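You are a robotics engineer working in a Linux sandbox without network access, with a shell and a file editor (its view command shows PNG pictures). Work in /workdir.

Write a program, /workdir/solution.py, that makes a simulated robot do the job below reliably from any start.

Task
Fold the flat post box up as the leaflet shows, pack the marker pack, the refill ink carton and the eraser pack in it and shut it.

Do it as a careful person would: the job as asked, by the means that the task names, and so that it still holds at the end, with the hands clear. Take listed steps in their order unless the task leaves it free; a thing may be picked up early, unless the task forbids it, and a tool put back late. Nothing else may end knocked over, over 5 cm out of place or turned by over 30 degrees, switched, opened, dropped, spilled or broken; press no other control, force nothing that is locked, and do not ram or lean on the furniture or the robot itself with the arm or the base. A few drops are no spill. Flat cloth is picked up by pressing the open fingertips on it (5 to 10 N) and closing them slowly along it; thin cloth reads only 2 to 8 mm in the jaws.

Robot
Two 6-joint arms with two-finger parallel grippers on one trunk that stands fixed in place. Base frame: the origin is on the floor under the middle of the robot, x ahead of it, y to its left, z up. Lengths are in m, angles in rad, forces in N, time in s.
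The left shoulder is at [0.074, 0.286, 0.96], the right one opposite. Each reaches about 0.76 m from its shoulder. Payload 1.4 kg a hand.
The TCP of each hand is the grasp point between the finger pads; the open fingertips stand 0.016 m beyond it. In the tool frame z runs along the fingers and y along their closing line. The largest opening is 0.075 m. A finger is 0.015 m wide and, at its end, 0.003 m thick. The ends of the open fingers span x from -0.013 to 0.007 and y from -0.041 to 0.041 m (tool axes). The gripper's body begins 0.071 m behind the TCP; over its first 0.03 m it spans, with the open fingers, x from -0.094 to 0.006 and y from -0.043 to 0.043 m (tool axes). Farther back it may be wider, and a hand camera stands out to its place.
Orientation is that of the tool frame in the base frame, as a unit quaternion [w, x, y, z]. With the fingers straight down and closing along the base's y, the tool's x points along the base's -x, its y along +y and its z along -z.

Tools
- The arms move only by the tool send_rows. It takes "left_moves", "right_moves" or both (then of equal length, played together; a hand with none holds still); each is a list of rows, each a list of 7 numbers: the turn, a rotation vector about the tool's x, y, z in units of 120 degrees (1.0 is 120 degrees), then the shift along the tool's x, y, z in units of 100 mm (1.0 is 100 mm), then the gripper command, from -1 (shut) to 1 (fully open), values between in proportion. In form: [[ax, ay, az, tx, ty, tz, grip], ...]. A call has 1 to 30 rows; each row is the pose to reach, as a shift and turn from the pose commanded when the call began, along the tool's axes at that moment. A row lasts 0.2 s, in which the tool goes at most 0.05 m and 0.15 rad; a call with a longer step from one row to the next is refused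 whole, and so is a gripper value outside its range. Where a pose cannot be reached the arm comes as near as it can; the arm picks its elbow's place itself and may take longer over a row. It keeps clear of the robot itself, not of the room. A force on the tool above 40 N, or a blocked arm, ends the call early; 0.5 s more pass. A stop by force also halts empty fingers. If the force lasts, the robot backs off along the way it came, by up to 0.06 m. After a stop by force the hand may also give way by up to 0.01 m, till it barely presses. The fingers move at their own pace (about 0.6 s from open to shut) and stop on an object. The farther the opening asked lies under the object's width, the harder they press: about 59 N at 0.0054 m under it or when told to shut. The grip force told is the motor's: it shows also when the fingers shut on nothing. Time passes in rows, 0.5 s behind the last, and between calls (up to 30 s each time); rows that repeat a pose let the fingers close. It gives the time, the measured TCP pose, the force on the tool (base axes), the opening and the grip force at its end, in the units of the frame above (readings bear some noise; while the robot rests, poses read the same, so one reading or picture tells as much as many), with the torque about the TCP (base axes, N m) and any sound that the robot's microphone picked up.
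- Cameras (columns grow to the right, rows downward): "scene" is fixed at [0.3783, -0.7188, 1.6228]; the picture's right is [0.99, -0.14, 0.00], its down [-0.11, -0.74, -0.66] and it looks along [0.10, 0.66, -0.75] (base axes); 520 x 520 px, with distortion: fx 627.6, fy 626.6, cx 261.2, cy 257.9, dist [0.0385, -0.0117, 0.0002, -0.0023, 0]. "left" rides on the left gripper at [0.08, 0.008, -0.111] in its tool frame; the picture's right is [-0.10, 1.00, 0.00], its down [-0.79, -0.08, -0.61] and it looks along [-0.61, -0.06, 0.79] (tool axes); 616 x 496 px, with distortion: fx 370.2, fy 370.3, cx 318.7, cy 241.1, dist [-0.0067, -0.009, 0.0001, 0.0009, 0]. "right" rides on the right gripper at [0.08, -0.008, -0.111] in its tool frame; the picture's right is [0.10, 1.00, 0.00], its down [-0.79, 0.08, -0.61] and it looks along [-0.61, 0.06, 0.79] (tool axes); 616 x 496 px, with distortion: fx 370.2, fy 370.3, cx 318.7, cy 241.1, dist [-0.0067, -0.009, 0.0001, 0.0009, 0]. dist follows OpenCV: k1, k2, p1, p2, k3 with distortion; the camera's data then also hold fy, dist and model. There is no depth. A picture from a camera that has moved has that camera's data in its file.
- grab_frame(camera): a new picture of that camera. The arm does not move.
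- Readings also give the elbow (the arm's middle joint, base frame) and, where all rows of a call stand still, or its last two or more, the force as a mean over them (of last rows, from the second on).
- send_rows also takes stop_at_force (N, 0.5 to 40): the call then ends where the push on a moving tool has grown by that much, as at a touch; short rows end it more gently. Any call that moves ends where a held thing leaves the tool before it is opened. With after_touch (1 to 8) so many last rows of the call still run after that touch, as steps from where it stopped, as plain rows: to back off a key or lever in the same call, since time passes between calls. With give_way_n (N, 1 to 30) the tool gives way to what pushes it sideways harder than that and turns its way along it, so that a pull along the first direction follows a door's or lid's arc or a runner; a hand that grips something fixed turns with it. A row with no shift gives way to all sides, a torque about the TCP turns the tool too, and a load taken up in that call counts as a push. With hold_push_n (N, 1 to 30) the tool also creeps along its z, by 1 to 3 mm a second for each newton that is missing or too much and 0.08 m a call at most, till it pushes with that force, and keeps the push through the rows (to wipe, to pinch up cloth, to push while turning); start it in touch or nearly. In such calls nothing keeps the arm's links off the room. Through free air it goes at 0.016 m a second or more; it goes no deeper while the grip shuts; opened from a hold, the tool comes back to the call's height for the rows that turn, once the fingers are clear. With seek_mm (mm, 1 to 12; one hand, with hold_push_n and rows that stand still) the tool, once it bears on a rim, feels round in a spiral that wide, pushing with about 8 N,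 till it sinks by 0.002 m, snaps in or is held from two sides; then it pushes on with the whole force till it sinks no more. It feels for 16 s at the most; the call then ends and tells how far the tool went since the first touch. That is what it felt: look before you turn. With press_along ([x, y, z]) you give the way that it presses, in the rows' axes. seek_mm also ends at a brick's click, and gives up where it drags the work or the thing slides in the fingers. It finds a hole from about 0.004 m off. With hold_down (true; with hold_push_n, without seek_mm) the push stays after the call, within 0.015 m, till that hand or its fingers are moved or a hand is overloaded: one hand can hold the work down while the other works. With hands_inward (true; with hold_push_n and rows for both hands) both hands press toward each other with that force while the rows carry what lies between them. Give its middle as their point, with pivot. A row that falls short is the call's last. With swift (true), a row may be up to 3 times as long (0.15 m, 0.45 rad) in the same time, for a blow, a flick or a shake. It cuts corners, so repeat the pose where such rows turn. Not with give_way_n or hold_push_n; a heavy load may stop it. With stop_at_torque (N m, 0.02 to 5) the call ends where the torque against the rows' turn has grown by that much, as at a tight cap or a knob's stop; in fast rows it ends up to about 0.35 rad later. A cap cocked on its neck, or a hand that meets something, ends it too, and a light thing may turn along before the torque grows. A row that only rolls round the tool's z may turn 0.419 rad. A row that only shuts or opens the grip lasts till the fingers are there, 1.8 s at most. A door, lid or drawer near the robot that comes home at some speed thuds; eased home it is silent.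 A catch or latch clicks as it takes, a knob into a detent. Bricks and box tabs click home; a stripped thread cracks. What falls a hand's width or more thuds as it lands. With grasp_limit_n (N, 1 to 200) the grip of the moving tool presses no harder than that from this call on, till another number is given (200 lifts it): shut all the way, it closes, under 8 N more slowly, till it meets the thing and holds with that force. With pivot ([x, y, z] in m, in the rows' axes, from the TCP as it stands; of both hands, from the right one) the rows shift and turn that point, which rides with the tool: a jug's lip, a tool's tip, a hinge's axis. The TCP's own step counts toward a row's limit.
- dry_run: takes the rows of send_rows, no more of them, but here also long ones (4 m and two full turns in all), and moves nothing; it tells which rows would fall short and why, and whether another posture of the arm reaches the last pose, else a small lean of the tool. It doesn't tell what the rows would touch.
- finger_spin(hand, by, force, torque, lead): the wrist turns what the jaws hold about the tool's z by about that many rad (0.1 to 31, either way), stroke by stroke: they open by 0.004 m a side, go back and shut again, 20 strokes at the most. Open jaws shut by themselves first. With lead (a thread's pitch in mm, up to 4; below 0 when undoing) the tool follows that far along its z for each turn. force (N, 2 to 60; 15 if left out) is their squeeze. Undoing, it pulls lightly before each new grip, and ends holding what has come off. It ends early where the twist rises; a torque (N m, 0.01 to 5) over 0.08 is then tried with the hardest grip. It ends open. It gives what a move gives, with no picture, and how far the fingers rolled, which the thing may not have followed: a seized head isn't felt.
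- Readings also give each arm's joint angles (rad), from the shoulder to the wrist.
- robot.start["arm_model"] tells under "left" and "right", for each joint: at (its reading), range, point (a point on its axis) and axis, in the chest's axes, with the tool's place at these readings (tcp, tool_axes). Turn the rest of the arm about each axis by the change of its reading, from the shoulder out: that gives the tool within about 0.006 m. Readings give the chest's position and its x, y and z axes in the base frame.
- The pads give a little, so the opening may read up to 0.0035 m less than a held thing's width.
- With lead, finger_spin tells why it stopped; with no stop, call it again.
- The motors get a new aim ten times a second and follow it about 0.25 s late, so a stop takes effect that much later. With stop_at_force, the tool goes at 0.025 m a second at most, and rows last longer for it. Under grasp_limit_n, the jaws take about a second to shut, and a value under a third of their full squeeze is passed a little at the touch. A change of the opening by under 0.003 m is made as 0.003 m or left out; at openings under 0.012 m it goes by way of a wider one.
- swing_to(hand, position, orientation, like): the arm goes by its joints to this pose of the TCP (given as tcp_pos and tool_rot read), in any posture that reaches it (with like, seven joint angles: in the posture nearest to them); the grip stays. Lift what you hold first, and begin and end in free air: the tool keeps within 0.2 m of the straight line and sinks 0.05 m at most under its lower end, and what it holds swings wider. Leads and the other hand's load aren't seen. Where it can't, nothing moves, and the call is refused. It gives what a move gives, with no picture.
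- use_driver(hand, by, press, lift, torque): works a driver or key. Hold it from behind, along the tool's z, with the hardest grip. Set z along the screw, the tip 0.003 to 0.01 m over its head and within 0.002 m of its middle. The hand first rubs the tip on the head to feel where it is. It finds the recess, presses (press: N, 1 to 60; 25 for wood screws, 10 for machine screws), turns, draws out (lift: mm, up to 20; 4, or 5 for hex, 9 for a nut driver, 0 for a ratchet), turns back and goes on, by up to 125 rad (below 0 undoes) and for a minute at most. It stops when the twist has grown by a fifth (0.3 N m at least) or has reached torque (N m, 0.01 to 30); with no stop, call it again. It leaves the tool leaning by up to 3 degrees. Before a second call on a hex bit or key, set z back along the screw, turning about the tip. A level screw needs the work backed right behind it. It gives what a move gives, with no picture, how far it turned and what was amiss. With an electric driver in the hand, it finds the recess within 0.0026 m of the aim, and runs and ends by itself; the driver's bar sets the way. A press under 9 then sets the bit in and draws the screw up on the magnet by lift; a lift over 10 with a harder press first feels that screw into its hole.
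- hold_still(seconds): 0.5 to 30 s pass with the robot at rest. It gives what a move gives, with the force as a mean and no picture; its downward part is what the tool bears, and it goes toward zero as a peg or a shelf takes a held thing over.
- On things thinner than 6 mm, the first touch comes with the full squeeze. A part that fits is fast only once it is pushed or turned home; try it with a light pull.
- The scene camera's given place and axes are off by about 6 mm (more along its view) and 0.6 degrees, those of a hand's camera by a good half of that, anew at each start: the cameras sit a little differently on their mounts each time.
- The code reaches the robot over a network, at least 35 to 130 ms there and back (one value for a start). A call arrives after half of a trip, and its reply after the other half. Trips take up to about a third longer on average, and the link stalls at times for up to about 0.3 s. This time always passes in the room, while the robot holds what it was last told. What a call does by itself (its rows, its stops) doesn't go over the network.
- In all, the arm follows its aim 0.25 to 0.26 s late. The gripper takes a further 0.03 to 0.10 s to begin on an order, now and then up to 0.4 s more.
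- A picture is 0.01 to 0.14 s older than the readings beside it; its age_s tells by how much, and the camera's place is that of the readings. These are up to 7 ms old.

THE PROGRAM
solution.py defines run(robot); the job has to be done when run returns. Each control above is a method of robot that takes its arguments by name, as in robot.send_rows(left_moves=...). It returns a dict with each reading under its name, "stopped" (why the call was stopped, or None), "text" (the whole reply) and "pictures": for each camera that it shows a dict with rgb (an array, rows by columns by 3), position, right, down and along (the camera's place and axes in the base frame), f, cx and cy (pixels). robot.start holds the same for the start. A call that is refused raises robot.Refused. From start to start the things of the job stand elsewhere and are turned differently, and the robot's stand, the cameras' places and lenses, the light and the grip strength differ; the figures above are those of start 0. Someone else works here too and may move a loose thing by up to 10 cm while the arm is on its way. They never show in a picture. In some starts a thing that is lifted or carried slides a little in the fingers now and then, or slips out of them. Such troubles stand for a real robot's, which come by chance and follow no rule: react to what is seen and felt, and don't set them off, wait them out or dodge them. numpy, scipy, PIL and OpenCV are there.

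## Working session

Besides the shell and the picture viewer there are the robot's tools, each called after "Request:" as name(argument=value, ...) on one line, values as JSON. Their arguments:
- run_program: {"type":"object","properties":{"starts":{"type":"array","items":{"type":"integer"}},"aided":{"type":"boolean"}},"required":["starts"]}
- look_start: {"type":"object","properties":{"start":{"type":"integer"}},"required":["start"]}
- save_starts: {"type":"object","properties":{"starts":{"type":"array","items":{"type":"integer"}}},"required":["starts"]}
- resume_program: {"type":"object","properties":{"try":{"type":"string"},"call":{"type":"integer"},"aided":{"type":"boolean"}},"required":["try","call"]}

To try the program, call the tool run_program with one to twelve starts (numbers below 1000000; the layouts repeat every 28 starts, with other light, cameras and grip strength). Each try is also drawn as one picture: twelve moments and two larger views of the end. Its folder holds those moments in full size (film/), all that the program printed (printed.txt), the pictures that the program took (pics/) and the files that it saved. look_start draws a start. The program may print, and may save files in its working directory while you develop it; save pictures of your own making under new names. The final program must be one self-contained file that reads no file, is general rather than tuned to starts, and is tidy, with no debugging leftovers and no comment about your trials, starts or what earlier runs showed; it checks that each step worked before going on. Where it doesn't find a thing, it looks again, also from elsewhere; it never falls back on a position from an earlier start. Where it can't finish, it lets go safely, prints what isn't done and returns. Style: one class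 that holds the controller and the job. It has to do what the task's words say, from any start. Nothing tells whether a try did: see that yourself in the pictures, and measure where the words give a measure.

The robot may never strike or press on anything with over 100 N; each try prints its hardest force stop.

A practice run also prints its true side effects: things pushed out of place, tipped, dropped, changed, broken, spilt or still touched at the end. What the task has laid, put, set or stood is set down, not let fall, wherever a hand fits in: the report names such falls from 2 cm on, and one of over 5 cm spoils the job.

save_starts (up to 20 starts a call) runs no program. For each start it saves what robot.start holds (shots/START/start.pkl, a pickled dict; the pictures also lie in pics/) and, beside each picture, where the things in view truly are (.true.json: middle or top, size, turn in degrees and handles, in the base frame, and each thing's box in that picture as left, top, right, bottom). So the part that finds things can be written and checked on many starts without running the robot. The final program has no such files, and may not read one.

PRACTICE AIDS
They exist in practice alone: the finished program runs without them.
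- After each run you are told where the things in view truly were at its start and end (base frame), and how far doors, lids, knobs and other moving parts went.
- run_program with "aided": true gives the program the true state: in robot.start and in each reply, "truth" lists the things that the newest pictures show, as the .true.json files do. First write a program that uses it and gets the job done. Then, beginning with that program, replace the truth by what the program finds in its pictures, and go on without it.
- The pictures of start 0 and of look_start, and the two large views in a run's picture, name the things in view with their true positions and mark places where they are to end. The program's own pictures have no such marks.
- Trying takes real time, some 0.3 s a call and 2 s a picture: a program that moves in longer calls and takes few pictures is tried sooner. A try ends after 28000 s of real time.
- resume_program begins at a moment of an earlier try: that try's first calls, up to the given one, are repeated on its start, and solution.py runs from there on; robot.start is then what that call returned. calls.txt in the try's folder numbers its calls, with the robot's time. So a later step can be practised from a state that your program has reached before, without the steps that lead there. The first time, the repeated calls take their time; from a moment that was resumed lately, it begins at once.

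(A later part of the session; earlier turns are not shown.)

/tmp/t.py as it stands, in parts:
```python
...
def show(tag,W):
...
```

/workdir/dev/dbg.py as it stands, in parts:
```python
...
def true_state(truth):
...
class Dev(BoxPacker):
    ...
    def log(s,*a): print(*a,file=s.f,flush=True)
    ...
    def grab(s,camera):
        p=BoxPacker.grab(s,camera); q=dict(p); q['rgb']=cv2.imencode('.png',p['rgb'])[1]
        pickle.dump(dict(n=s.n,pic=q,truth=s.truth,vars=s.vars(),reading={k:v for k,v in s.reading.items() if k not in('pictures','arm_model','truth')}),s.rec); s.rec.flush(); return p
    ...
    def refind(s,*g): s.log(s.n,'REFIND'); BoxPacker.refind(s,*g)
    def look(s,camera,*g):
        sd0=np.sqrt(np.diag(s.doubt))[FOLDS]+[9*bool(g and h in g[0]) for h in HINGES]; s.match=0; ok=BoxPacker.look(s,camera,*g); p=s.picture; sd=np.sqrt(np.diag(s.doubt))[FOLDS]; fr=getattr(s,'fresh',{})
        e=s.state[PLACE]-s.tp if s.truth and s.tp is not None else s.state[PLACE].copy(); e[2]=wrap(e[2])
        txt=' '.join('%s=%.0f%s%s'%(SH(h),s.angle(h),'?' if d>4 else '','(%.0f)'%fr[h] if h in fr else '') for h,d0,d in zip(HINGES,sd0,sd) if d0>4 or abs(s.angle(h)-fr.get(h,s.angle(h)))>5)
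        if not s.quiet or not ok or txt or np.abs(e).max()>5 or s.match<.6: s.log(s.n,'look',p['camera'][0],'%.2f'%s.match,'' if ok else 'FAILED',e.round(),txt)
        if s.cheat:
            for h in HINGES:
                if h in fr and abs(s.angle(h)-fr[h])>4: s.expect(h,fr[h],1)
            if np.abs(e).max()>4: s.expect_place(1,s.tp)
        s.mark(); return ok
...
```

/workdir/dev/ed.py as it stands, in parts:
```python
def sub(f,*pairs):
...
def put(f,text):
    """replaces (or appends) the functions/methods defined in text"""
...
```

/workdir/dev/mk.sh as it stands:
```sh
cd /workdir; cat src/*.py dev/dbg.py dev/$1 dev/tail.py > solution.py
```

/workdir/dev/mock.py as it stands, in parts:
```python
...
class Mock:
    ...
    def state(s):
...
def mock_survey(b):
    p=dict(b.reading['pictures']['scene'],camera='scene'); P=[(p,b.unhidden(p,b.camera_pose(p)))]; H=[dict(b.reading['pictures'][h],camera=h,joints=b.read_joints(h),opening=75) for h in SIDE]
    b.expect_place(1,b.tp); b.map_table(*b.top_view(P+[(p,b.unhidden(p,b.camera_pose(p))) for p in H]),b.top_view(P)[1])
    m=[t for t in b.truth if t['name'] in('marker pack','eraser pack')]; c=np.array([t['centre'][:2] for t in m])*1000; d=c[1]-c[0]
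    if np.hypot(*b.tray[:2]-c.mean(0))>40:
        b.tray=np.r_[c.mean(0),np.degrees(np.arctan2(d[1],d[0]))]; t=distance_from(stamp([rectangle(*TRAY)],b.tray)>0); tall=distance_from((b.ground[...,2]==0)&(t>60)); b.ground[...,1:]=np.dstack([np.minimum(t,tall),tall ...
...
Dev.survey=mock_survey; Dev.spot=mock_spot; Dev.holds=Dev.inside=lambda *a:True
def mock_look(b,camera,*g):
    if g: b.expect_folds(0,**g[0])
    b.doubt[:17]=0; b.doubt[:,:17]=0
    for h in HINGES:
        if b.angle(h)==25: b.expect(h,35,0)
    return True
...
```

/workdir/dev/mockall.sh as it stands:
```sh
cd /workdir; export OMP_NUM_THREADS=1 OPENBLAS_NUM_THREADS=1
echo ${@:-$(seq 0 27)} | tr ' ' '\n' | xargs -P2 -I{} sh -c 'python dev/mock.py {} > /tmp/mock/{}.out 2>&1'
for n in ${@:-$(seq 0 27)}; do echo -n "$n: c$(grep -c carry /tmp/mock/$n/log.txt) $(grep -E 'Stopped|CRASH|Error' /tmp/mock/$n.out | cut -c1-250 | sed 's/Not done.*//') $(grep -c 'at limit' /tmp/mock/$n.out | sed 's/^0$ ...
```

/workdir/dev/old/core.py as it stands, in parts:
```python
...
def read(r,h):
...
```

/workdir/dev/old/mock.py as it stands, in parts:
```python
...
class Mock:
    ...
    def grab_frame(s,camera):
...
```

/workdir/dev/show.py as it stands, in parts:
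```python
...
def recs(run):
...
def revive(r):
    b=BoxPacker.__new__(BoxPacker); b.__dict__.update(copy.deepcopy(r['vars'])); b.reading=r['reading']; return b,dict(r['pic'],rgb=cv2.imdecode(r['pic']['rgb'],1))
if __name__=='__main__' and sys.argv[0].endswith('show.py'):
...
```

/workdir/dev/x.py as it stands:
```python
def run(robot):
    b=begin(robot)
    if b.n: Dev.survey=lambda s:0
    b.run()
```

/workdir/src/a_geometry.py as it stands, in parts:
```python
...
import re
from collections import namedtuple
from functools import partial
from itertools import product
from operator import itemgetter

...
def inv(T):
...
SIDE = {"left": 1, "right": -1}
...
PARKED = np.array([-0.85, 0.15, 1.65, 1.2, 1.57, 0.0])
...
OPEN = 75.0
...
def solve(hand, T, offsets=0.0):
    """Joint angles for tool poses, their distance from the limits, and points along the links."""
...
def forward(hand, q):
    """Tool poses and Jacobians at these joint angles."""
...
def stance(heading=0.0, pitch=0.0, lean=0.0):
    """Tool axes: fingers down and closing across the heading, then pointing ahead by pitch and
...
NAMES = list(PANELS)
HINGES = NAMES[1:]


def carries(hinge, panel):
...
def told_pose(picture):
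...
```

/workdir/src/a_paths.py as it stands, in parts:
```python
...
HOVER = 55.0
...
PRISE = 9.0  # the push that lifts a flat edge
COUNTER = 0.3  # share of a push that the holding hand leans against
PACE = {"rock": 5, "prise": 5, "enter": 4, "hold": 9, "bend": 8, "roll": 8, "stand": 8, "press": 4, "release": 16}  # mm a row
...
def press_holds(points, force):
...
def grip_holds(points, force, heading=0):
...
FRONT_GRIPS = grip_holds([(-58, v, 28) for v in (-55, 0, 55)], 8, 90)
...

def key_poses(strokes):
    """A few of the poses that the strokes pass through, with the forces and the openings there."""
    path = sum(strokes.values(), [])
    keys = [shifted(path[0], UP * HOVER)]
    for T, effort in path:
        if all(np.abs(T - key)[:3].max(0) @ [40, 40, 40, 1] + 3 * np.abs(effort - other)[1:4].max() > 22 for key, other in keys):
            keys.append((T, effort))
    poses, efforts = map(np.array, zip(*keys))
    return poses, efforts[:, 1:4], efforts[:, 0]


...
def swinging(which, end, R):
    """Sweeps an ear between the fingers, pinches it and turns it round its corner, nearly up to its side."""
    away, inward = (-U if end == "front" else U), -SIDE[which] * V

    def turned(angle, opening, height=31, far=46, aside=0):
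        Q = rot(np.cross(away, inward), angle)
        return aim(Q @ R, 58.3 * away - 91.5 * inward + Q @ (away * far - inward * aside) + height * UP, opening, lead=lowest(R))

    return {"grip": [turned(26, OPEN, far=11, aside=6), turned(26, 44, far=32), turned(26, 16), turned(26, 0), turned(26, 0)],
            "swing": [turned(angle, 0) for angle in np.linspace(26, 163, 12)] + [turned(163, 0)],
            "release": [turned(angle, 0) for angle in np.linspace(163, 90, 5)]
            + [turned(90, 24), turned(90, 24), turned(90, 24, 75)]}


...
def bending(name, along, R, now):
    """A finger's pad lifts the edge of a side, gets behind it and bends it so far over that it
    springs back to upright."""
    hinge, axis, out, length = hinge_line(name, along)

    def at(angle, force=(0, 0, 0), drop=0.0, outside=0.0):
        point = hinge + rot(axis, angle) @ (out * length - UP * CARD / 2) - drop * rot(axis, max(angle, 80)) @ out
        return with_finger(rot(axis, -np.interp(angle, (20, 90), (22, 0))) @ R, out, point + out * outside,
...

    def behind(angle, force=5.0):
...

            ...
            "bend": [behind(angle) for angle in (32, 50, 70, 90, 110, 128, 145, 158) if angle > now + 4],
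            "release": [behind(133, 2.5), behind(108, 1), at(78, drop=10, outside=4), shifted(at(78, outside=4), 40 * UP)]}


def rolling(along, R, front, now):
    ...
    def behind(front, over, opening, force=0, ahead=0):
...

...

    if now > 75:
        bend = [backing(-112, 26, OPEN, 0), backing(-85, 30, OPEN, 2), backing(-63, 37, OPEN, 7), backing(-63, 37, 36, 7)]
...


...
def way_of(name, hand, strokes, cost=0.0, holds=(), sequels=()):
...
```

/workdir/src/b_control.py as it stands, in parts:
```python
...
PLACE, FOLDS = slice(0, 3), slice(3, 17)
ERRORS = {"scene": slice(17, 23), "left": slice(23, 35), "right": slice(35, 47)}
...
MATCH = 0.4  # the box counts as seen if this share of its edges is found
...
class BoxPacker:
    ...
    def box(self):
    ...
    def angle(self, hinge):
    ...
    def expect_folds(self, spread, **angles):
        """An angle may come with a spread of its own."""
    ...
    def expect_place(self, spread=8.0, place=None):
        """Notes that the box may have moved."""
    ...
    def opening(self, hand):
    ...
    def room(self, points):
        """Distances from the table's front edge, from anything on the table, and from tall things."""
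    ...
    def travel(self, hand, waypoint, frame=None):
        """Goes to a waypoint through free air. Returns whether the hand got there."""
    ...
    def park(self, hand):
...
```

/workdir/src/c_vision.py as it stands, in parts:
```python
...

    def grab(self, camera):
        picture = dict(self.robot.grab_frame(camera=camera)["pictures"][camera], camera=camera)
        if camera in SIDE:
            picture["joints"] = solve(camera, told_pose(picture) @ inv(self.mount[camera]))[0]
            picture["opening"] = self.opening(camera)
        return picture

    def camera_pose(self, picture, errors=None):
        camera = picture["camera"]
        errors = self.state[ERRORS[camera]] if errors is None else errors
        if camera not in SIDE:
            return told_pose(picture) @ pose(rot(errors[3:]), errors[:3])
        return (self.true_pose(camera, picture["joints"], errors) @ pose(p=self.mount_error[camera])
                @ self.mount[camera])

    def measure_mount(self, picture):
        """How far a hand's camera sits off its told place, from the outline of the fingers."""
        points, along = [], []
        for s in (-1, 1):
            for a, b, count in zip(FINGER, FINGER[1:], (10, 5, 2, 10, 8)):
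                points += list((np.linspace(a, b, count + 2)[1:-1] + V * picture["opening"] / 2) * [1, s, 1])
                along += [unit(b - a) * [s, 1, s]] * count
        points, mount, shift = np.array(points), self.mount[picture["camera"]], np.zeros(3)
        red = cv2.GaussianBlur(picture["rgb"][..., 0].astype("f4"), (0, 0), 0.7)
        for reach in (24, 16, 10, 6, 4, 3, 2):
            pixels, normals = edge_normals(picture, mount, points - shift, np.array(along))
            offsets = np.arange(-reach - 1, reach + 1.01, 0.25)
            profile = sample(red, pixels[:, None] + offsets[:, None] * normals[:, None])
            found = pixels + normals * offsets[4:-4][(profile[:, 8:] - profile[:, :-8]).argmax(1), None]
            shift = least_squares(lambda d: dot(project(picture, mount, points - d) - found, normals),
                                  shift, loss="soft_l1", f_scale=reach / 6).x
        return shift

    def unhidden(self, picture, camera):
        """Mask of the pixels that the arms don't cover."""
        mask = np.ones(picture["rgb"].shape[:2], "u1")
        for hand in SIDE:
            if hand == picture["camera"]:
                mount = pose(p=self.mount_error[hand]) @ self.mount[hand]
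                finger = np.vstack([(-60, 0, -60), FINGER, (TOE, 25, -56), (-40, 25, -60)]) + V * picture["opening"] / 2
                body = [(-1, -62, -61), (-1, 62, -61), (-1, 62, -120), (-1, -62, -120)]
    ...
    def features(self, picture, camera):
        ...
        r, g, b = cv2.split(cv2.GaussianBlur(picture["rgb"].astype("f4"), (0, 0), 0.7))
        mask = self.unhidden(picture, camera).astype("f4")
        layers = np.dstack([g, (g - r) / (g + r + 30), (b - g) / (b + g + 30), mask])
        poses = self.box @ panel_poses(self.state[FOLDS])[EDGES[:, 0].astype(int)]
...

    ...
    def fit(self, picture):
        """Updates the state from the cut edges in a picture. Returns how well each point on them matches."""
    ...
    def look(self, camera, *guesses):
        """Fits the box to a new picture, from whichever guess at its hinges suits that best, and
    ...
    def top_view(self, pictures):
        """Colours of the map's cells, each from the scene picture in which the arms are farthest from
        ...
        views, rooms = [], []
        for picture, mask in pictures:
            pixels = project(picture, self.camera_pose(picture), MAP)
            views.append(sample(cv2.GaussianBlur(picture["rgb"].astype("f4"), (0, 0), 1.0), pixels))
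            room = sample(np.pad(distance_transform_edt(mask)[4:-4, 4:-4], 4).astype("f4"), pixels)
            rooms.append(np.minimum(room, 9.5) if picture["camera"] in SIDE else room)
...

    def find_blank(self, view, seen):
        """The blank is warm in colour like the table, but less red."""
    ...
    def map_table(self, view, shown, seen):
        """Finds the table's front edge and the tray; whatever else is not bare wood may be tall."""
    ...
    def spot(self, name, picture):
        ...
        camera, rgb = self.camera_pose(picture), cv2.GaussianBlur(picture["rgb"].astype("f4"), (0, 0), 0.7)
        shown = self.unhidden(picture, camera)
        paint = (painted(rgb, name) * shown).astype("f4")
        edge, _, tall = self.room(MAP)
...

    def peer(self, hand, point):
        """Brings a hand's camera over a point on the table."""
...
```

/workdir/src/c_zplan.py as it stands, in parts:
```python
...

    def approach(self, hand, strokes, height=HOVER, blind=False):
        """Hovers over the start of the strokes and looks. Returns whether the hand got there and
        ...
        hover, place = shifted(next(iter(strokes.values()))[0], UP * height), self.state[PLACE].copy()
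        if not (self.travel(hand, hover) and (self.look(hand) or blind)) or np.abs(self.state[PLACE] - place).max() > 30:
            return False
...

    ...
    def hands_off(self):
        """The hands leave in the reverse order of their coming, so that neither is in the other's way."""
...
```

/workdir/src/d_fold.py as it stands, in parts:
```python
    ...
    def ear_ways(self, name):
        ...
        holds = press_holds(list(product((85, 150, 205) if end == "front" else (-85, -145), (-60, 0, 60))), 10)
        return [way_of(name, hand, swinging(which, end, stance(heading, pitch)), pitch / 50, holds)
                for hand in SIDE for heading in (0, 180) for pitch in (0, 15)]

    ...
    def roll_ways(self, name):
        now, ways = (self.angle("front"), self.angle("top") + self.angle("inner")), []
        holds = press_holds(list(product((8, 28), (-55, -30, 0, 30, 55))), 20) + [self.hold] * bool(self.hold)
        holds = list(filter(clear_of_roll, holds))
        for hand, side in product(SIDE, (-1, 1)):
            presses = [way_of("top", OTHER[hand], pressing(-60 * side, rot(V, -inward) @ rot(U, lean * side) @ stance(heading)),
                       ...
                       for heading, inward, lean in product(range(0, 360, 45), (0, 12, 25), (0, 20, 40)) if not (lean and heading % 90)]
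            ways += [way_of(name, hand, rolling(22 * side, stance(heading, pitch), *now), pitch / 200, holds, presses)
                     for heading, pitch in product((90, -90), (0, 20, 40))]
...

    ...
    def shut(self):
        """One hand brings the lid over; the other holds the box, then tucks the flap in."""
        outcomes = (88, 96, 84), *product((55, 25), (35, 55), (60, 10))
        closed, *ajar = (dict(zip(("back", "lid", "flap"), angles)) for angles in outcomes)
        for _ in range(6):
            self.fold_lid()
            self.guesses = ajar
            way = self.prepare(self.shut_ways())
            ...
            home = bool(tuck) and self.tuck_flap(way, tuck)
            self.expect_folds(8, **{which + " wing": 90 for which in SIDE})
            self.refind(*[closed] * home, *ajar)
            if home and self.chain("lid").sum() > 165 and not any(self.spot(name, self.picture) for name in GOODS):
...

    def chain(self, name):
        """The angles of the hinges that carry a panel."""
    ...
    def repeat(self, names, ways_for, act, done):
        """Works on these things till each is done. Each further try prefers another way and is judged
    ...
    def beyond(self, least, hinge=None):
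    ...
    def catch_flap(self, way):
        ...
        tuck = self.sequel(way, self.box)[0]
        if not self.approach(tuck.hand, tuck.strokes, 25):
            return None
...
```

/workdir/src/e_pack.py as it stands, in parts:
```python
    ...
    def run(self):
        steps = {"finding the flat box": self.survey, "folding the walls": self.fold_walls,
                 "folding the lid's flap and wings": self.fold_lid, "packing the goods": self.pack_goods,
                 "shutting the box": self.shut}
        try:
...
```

```bash
cd /workdir && cat > /tmp/t3.py <<'EOF'
import sys,re; sys.argv=['x']
exec(open('/workdir/dev/show.py').read())
def trial(r,pre,*g):
    b,p=revive(r); b.grab=lambda c:p; pre(b); t=time.time(); m=b.look(p['camera'],*g); tp,ta=true_state(r['truth'])
    return '%.2f %s %s %.0f %.0f %.0fs'%(m,(b.state[PLACE]-tp)[:2].round() if tp is not None else '',b.chain('flap').round(),b.angle('left wing'),b.angle('right wing'),time.time()-t)
old=[dict(zip(("back","lid","flap"),a)) for a in product((55,25),(35,55),(60,10))]
W={w+' wing':(93,5) for w in SIDE}
new=[dict(back=(a,3.9),lid=(l,10),flap=(45,14),**W) for a,l in product((10,20,30,40,50,60),(25,55))]
for run,n0 in (('097_start10',498),('097_start12',461),('095_start3',768)):
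    P=recs(run); L=open('runs/'+run+'/log.txt').read()
    for n in [int(n) for n in re.findall(r'(\d+) REFIND',L) if int(n)>=n0][:4]:
        for k in [j for j in P if j>n][:2]:
            r=P[k]; ta=true_state(r['truth'])[1]
            print(run,k,r['pic']['camera'][0],[round(ta.get(h,-1)) for h in('back','lid','flap','left wing','right wing')],trial(r,lambda b:0,*old),'|',trial(r,lambda b:0,*new),flush=True)
EOF
python /tmp/t3.py;  python dev/show.py 097_start12 214+ 219+ 440+ 499+
```

```text
097_start10 501 s [-1, -1, 57, -1, -1] 0.70 [ 3. -1.] [47. 40. 61.] 96 90 8s | 0.72 [ 3. -1.] [47. 40. 49.] 96 97 11s
097_start10 503 l [47, 19, 57, 100, 96] 0.64 [ 4. -2.] [ 28.  59. -11.] 98 90 5s | 0.66 [ 3. -2.] [55. 23.  7.] 88 93 6s
097_start10 537 s [-1, -1, 57, -1, -1] 0.72 [ 5. -1.] [32. 27. 58.] 99 106 8s | 0.72 [ 5. -2.] [31. 29. 59.] 96 95 10s
097_start10 539 l [39, 17, 57, 100, 96] 0.63 [ 5. -2.] [ 45.  41. -13.] 99 105 4s | 0.63 [ 4. -2.] [45. 41. 28.] 88 93 5s
097_start10 559 s [-1, -1, 57, -1, -1] 0.71 [ 4. -2.] [32. 28. 57.] 99 105 7s | 0.73 [ 5. -3.] [30. 29. 58.] 98 94 11s
097_start10 561 l [39, 17, 57, 100, 96] 0.62 [ 4. -3.] [ 45.  41. -12.] 99 105 4s | 0.62 [ 4. -3.] [45. 40. 28.] 89 93 5s
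097_start10 628 s [-1, -1, -1, -1, -1] 0.59 [-1. -3.] [59. 24. 37.] 93 90 10s | 0.60 [-1. -3.] [59. 23. 37.] 93 93 10s
097_start10 630 r [88, 96, 84, 98, -1] 0.00 [ 6. -1.] [55. 35. 60.] 97 90 6s | 0.00 [ 6. -1.] [10. 25. 45.] 93 93 6s
097_start12 464 s [-1, -1, -1, -1, -1] 0.66 [-7.  6.] [46. 11. 41.] 89 100 11s | 0.68 [-6.  7.] [21. 46. -1.] 85 91 12s
097_start12 466 r [7, 47, 58, 85, -1] 0.63 [-7.  5.] [ 8. 50. 53.] 86 99 4s | 0.64 [-7.  5.] [ 9. 49. 55.] 87 92 5s
097_start12 497 s [-1, -1, -1, -1, -1] 0.55 [-4. 45.] [42. 21. 48.] 77 90 10s | 0.54 [-4. 35.] [29. 49.  3.] 88 93 12s
097_start12 499 r [7, 49, 58, 83, -1] 0.52 [-6.  3.] [62. 68. 60.] 77 90 6s | 0.57 [-5.  2.] [ 7. 26. 71.] 93 93 6s
095_start3 799 s [-1, -1, -1, -1, -1] 0.73 [-3. 11.] [51. 40. 53.] 92 92 9s | 0.51 [-19.  52.] [54. 62. 27.] 93 93 11s
095_start3 801 r [48, 21, 43, 93, 94] 0.74 [-1.  8.] [49. 19. 45.] 92 92 4s | 0.74 [-2.  8.] [47. 22. 44.] 95 91 5s
095_start3 849 s [-1, -1, -1, -1, -1] 0.71 [-1.  9.] [67. 30. 17.] 92 92 8s | 0.77 [-1.  9.] [52. 55. 45.] 93 93 10s
095_start3 851 r [52, 53, 26, 92, 93] 0.71 [-1.  7.] [54. 51. 32.] 92 92 4s | 0.68 [-1.  7.] [46. 60. 26.] 93 90 5s
095_start3 867 s [-1, -1, -1, 78, -1] 0.72 [-2.  7.] [22. 51. 34.] 92 92 8s | 0.75 [-2.  7.] [22. 49. 39.] 81 93 11s
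095_start3 869 l [22, 51, 33, 78, 93] 0.68 [-0.  7.] [31. 73. -2.] 92 92 4s | 0.78 [-0.  7.] [38. 24. 61.] 81 93 6s
095_start3 879 s [-1, -1, -1, 78, -1] 0.72 [-2.  7.] [22. 52. 31.] 92 92 8s | 0.74 [-3.  7.] [22. 49. 39.] 82 93 11s
095_start3 881 l [22, 51, 33, 78, 93] 0.75 [-1.  7.] [16. 41. 73.] 92 92 5s | 0.68 [-1.  7.] [32. 72.  0.] 93 93 6s
```

View /workdir/v/a.png

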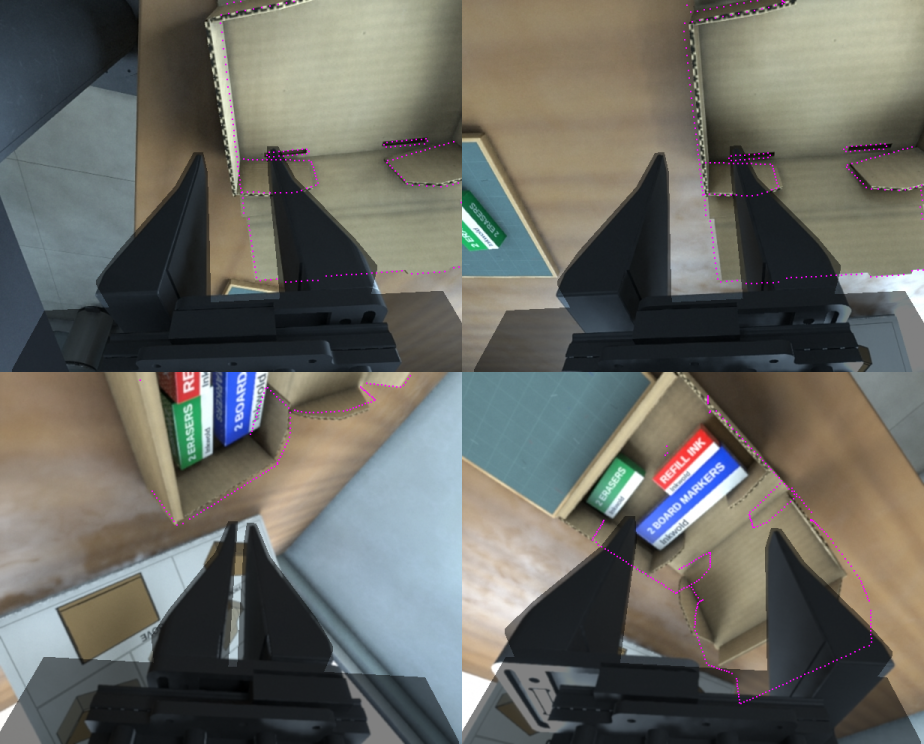

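```bash
cd /workdir && cat > /tmp/e4.py <<'EOF'
import sys; sys.path.insert(0,'dev')
from ed import *
put('src/c_vision.py','''
    def grab(self, camera):
        picture = dict(self.robot.grab_frame(camera=camera)["pictures"][camera], camera=camera)
        if camera in SIDE:
            picture["joints"] = solve(camera, told_pose(picture) @ inv(self.mount[camera]))[0]
            picture["opening"] = self.opening(camera)
            if picture["opening"] > 25 and len(self.mount_shifts[camera]) < 7 and not len(self.load):
                self.mount_shifts[camera].append(self.measure_mount(picture))
                self.mount_error[camera] = np.median(self.mount_shifts[camera], 0)
        return dict(picture, shown=self.unhidden(picture, self.camera_pose(picture)))

    def look(self, camera, *guesses, earlier=()):
        """Fits the box to a new picture, from whichever guess at its hinges suits that and the earlier ones
        best, and searches farther round if none suits well. Returns the share of the edges found, or 0."""
        self.picture = self.grab(camera)
        pictures, before = [self.picture, *earlier], (self.state, self.doubt)

        def attempt(guess, order, moved=False):
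            self.state, self.doubt = map(np.copy, before)
            self.expect_folds(13, **guess)
            if moved:
                self.expect_place(42)
            matches = {i: self.fit(pictures[i]) for i in order}
            score = sum((match - MATCH).sum() for match in matches.values())
            score = (0.6 * score - 8 if moved else score) - 1.5 * (guess in guesses[1:])
            return score, matches[0].mean(), guess, self.state, self.doubt

        best = max(starmap(attempt, product(guesses or [{}], permutations(range(len(pictures))))), key=itemgetter(0))
        if best[1] < 0.6:
            best = max(best, attempt(best[2], [0], True), key=itemgetter(0))
        _, match, _, self.state, self.doubt = best
        self.match = match
        return match

    def refind(self, *guesses):
        """Looks for the box with the arms out of the way, and then from above."""
        self.hands_off()
        for hand in SIDE:
            self.park(hand)
        self.expect_place()
        guesses = guesses or ({}, *self.guesses)
        seen = [self.picture] if self.look("scene", *guesses) else []
        for i, hand in enumerate(sorted(SIDE, key=lambda hand: -SIDE[hand] * self.box[1, 3])):
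            self.peer(hand, self.box[:3, 3])
            if self.look(hand, *guesses, earlier=seen[i:] * any(guesses)):
                return
        if not seen:
            raise RuntimeError("lost sight of the box")

    def survey(self):
        """Looks at the table with the arms in several postures, and finds the blank and the free room."""
        for swings in ((-0.85, 0.3), (-0.5, 0.5), (-1.1, 0.0)):
            views = []
            for swing in swings:
                for hand in SIDE:
                    self.travel(hand, (forward(hand, np.r_[swing, PARKED[1:]])[0], [OPEN]), np.eye(4))
                views.append(self.grab("scene"))
            self.find_blank(*self.top_view(views))
            seen = [self.look(camera) for camera in ERRORS]
            if np.count_nonzero(seen) > 1:
                return self.map_table(*self.top_view(views + [self.grab(hand) for hand in SIDE]), self.top_view(views)[1])
        raise RuntimeError("could not find the flat box")
''')
sub('src/c_vision.py','        mask = self.unhidden(picture, camera).astype("f4")\n','        mask = picture["shown"].astype("f4")\n',
'        for picture, mask in pictures:\n','        for picture in pictures:\n','distance_transform_edt(mask)[4:-4','distance_transform_edt(picture["shown"])[4:-4',
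'        shown = self.unhidden(picture, camera)\n','        shown = picture["shown"]\n')
sub('src/a_geometry.py','from functools import partial\nfrom itertools import product\n','from itertools import permutations, product, starmap\n')
sub('dev/show.py',"return b,dict(r['pic'],rgb=cv2.imdecode(r['pic']['rgb'],1))","p=dict(r['pic'],rgb=cv2.imdecode(r['pic']['rgb'],1)); p['shown']=b.unhidden(p,b.camera_pose(p)); return b,p")
sub('dev/dbg.py',"q=dict(p); q['rgb']","q=dict(p); del q['shown']; q['rgb']","def look(s,camera,*g):","def look(s,camera,*g,**k):","BoxPacker.look(s,camera,*g);","BoxPacker.look(s,camera,*g,**k);")
sub('dev/mock.py',"def mock_look(b,camera,*g):","def mock_look(b,camera,*g,**k):")
EOF
python /tmp/e4.py; grep -n "partial" src/*.py; cat > /tmp/t3.py <<'EOF'
import sys,re; sys.argv=['x']+sys.argv[1:]
exec(open('/workdir/dev/show.py').read())
def trial(r0,r,*g):
    b,p=revive(r); b.grab=lambda c:p; t=time.time(); m=b.look(p['camera'],*g,earlier=[revive(r0)[1]]); tp,ta=true_state(r['truth'])
    return '%.2f %s %s %.0f %.0f %.0fs'%(m,(b.state[PLACE]-tp)[:2].round() if tp is not None else '',b.chain('flap').round(),b.angle('left wing'),b.angle('right wing'),time.time()-t)
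G=[dict(zip(("back","lid","flap"),a)) for a in [(88,96,84),*product((55,30,10),(25,55),(48,))]]
for run,n0 in ((('097_start10',498),('097_start12',461)),(('095_start3',768),))[int(sys.argv[1])]:
    P=recs(run); L=open('runs/'+run+'/log.txt').read()
    for n in [int(n) for n in re.findall(r'(\d+) REFIND',L) if int(n)>=n0][:6]:
        j,k=[j for j in P if j>n][:2]; ta=true_state(P[k]['truth'])[1]
        print(run,k,[round(ta.get(h,-1)) for h in('back','lid','flap','left wing','right wing')],trial(P[j],P[k],*G),flush=True)
EOF
export OMP_NUM_THREADS=1 OPENBLAS_NUM_THREADS=1; python /tmp/t3.py 0 > /tmp/o0 & python /tmp/t3.py 1; wait; cat /tmp/o0
```

```text
095_start3 801 [48, 21, 43, 93, 94] 0.73 [-2.  8.] [48. 21. 41.] 92 92 18s
095_start3 851 [52, 53, 26, 92, 93] 0.71 [-1.  8.] [52. 53. 30.] 92 92 17s
095_start3 869 [22, 51, 33, 78, 93] 0.73 [-1.  7.] [22. 50. 38.] 92 92 19s
095_start3 881 [22, 51, 33, 78, 93] 0.72 [-1.  7.] [22. 49. 38.] 92 92 19s
095_start3 908 [22, 51, 33, 78, 93] 0.72 [-2.  6.] [22. 49. 39.] 92 92 19s
095_start3 965 [-1, 58, 0, 24, 102] 0.61 [-1.  7.] [40. 50. 35.] 92 92 21s
097_start10 503 [47, 19, 57, 100, 96] 0.53 [ 3. -1.] [47. 40. 52.] 96 90 22s
097_start10 539 [39, 17, 57, 100, 96] 0.60 [ 4. -2.] [32. 27. 54.] 99 105 19s
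097_start10 561 [39, 17, 57, 100, 96] 0.58 [ 4. -3.] [31. 28. 55.] 99 105 19s
097_start10 630 [88, 96, 84, 98, -1] 0.76 [ 6. -1.] [88. 95. 84.] 97 90 22s
097_start12 466 [7, 47, 58, 85, -1] 0.42 [-7.  7.] [-8. 84. -8.] 87 101 21s
097_start12 499 [7, 49, 58, 83, -1] 0.00 [-4. 44.] [40. 39.  5.] 76 90 23s
```

```bash
cd /workdir && cat > /tmp/e5.py <<'EOF'
import sys; sys.path.insert(0,'dev')
from ed import *
sub('src/a_paths.py',
'''np.linspace(26, 163, 12)] + [turned(163, 0)],''','''np.linspace(26, 163, 12)] + [turned(163, 0)] * (DWELL if end == "back" else 1),''',
'''            "release": [behind(133, 2.5),''','''            "dwell": [behind(158)] * DWELL,
            "release": [behind(133, 2.5),''',
'''COUNTER = 0.3''','''DWELL = 15  # rows for which a crease is kept bent, so that it springs back less
COUNTER = 0.3''',
'''    if now > 75:''','''    if now > 75:''')
sub('src/c_zplan.py','def approach(self, hand, strokes, height=HOVER, blind=False):','def approach(self, hand, strokes, height=HOVER, blind=False, guesses=()):',
'(self.look(hand) or blind)','(self.look(hand, *guesses) or blind)')
sub('src/c_vision.py','''            self.peer(hand, self.box[:3, 3])
            if self.look(hand, *guesses, earlier''','''            self.peer(hand, self.box[:3, 3])
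            if any(guesses):
                self.expect_place()
            if self.look(hand, *guesses, earlier''')
sub('src/d_fold.py',
'''        holds = press_holds(list(product((8, 28), (-55, -30, 0, 30, 55))), 20) + [self.hold] * bool(self.hold)
        holds = list(filter(clear_of_roll, holds))
''','','pitch / 200, holds, presses)','pitch / 200, ROLL_GRIPS, presses)',
'''        return [way_of(name, hand, swinging(which, end, stance(heading, pitch)), pitch / 50, holds)
''','''        return [way_of(name, hand, swinging(which, end, stance(heading, pitch)), pitch / 50, FRONT_GRIPS if self.clicks >= 2 else holds)
''',
'self.approach(tuck.hand, tuck.strokes, 25)','self.approach(tuck.hand, tuck.strokes, 25, guesses=({}, {"back": (88, 3), "lid": (44, 8)}))',
'''        outcomes = (88, 96, 84), *product((55, 25), (35, 55), (60, 10))
        closed, *ajar = (dict(zip(("back", "lid", "flap"), angles)) for angles in outcomes)
        for _ in range(6):
            self.fold_lid()
''','''        outcomes = (88, 96, 84), *product((55, 30, 10), (25, 55), (48,))
        closed, *ajar = (dict(zip(("back", "lid", "flap", *WINGS), (*angles, (92, 7), (92, 7)))) for angles in outcomes)
        for _ in range(6):
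            with suppress(RuntimeError):
                self.fold_lid(10)
''','''            self.expect_folds(8, **{which + " wing": 90 for which in SIDE})
''','')
put('src/d_fold.py','''
    def fold_lid(self, slack=0):
        self.repeat(["back"], self.flat_ways, self.fold_end, self.beyond(42 - slack, "flap"))
        self.repeat(WINGS, self.wing_ways, self.fold_wing, self.beyond(84 - slack))

    def check_ears(self):
        """A back ear that has been nudged outward would jam the back wall."""
        ears = [which + " back ear" for which in SIDE]
        self.refind({ear: (85, 6) for ear in ears})
        with suppress(RuntimeError):
            self.repeat(ears, self.ear_ways, self.fold_ear, self.beyond(82))
''')
sub('src/e_pack.py','''"folding the lid's flap and wings": self.fold_lid, "packing the goods": self.pack_goods,
                 "shutting the box": self.shut}''','''"folding the lid's flap and wings": self.fold_lid, "checking the back ears": self.check_ears,
                 "packing the goods": self.pack_goods, "shutting the box": self.shut}''')
sub('src/a_geometry.py','from collections import namedtuple\n','from collections import namedtuple\nfrom contextlib import suppress\n','HINGES = NAMES[1:]\n','HINGES = NAMES[1:]\nWINGS = [which + " wing" for which in SIDE]\n')
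sub('src/a_paths.py','''def key_poses(strokes):''','''# A side that is held upright stops the front wall; one that leans out lets it pass.
ROLL_GRIPS = list(filter(clear_of_roll, grip_holds([(u, 92 * s, 25) for u in (15, 30) for s in SIDE.values()], 16)))


def key_poses(strokes):''')
EOF
python /tmp/e5.py; cat > /tmp/t3.py <<'EOF'
import sys,re; sys.argv=['x']+sys.argv[1:]
exec(open('/workdir/dev/show.py').read())
print(len(ROLL_GRIPS),[(h.point[0],h.R[0].round(1).tolist()) for h in ROLL_GRIPS if h.point[1]>0])
E=[w+' back ear' for w in SIDE]
for run in ('097_start12','097_start11','096_start6','095_start5'):
    P=recs(run); L=open('runs/'+run+'/log.txt').read()
    for n in [int(n) for n in re.findall(r'(\d+) lower',L)][:2]:
        j,k=[j for j in P if j>n][:2]; ta=true_state(P[k]['truth'])[1]
        b,p=revive(P[k]); b.grab=lambda c:p; m=b.look(p['camera'],{e:(85,6) for e in E},earlier=[revive(P[j])[1]])
        print(run,k,'%.2f'%m,[(round(b.angle(e)),round(ta.get(e,-1))) for e in E])
EOF
python /tmp/t3.py; sh dev/mk.sh x.py; sed -i 's/P=\[(p,b.unhidden(p,b.camera_pose(p)))\]/P=[dict(p,shown=b.unhidden(p,b.camera_pose(p)))]/; s/P+\[(p,b.unhidden(p,b.camera_pose(p))) for p in H\]/P+[dict(p,shown=b.unhidden(p,b.camera_pose(p))) for p in H]/' dev/mock.py;  sh dev/mockall.sh 7 21 17 24; grep -B2 "way inner" /tmp/mock/{7,21,17,24}/log.txt
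```

```text
16 [(15, [-0.9, 0.0, -0.4]), (15, [-1.0, 0.0, 0.0]), (15, [0.8, -0.0, -0.6]), (30, [-0.9, 0.0, -0.4]), (30, [-1.0, 0.0, 0.0]), (30, [-0.9, 0.0, 0.3]), (30, [0.9, -0.0, -0.3]), (30, [0.8, -0.0, -0.6])]
097_start12 384 0.80 [(89, 86), (78, 77)]
097_start12 407 0.77 [(89, 86), (78, 77)]
097_start11 388 0.76 [(89, 85), (83, 82)]
097_start11 411 0.71 [(89, 85), (82, 82)]
096_start6 432 0.55 [(79, 81), (83, 84)]
096_start6 468 0.51 [(79, 81), (84, 84)]
095_start5 472 0.81 [(85, 85), (81, 81)]
095_start5 496 0.76 [(86, 85), (81, 81)]
7: c12  | 21: c8  | 17: c8  | 24: c11  | /tmp/mock/7/log.txt-carry to [ 413.  263. -280.] left 16 11 [ 438.  213. -352.]
/tmp/mock/7/log.txt-carry to [ 438.  213. -352.] left 16 0 
/tmp/mock/7/log.txt:way inner right [ 0.   0.6 -0.8] [30 92] [ 0.  0. -1.]
--
/tmp/mock/21/log.txt-way front right [ 0.5 -0.6 -0.6] [ 15 -92] [-0.6  0.  -0.8]
/tmp/mock/21/log.txt-148 == front
/tmp/mock/21/log.txt:way inner right [ 0.  -0.6 -0.8]
--
/tmp/mock/17/log.txt-130 == front
/tmp/mock/17/log.txt-carry to [345. 215. 146.] left 16 4 
/tmp/mock/17/log.txt:way inner right [ 0.  -0.6 -0.8] [ 30 -92] [-0.6  0.  -0.8]
--
/tmp/mock/24/log.txt-153 == front
/tmp/mock/24/log.txt-carry to [399. 133. 191.] left 16 3 
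/tmp/mock/24/log.txt:way inner left [ 0.   0.6 -0.8] [30 92] [-0.6  0.  -0.8]
```

```bash
cd /workdir && sed -i 's/for u in (15, 30) for s in SIDE.values()\], 16)/for u in (15, 23) for s in SIDE.values()], 16)/' src/a_paths.py && sh dev/mk.sh x.py && sh dev/mockall.sh 7 24; cp -r src bak/src12
```

```text
7: c12  | 24: c11  | 
```

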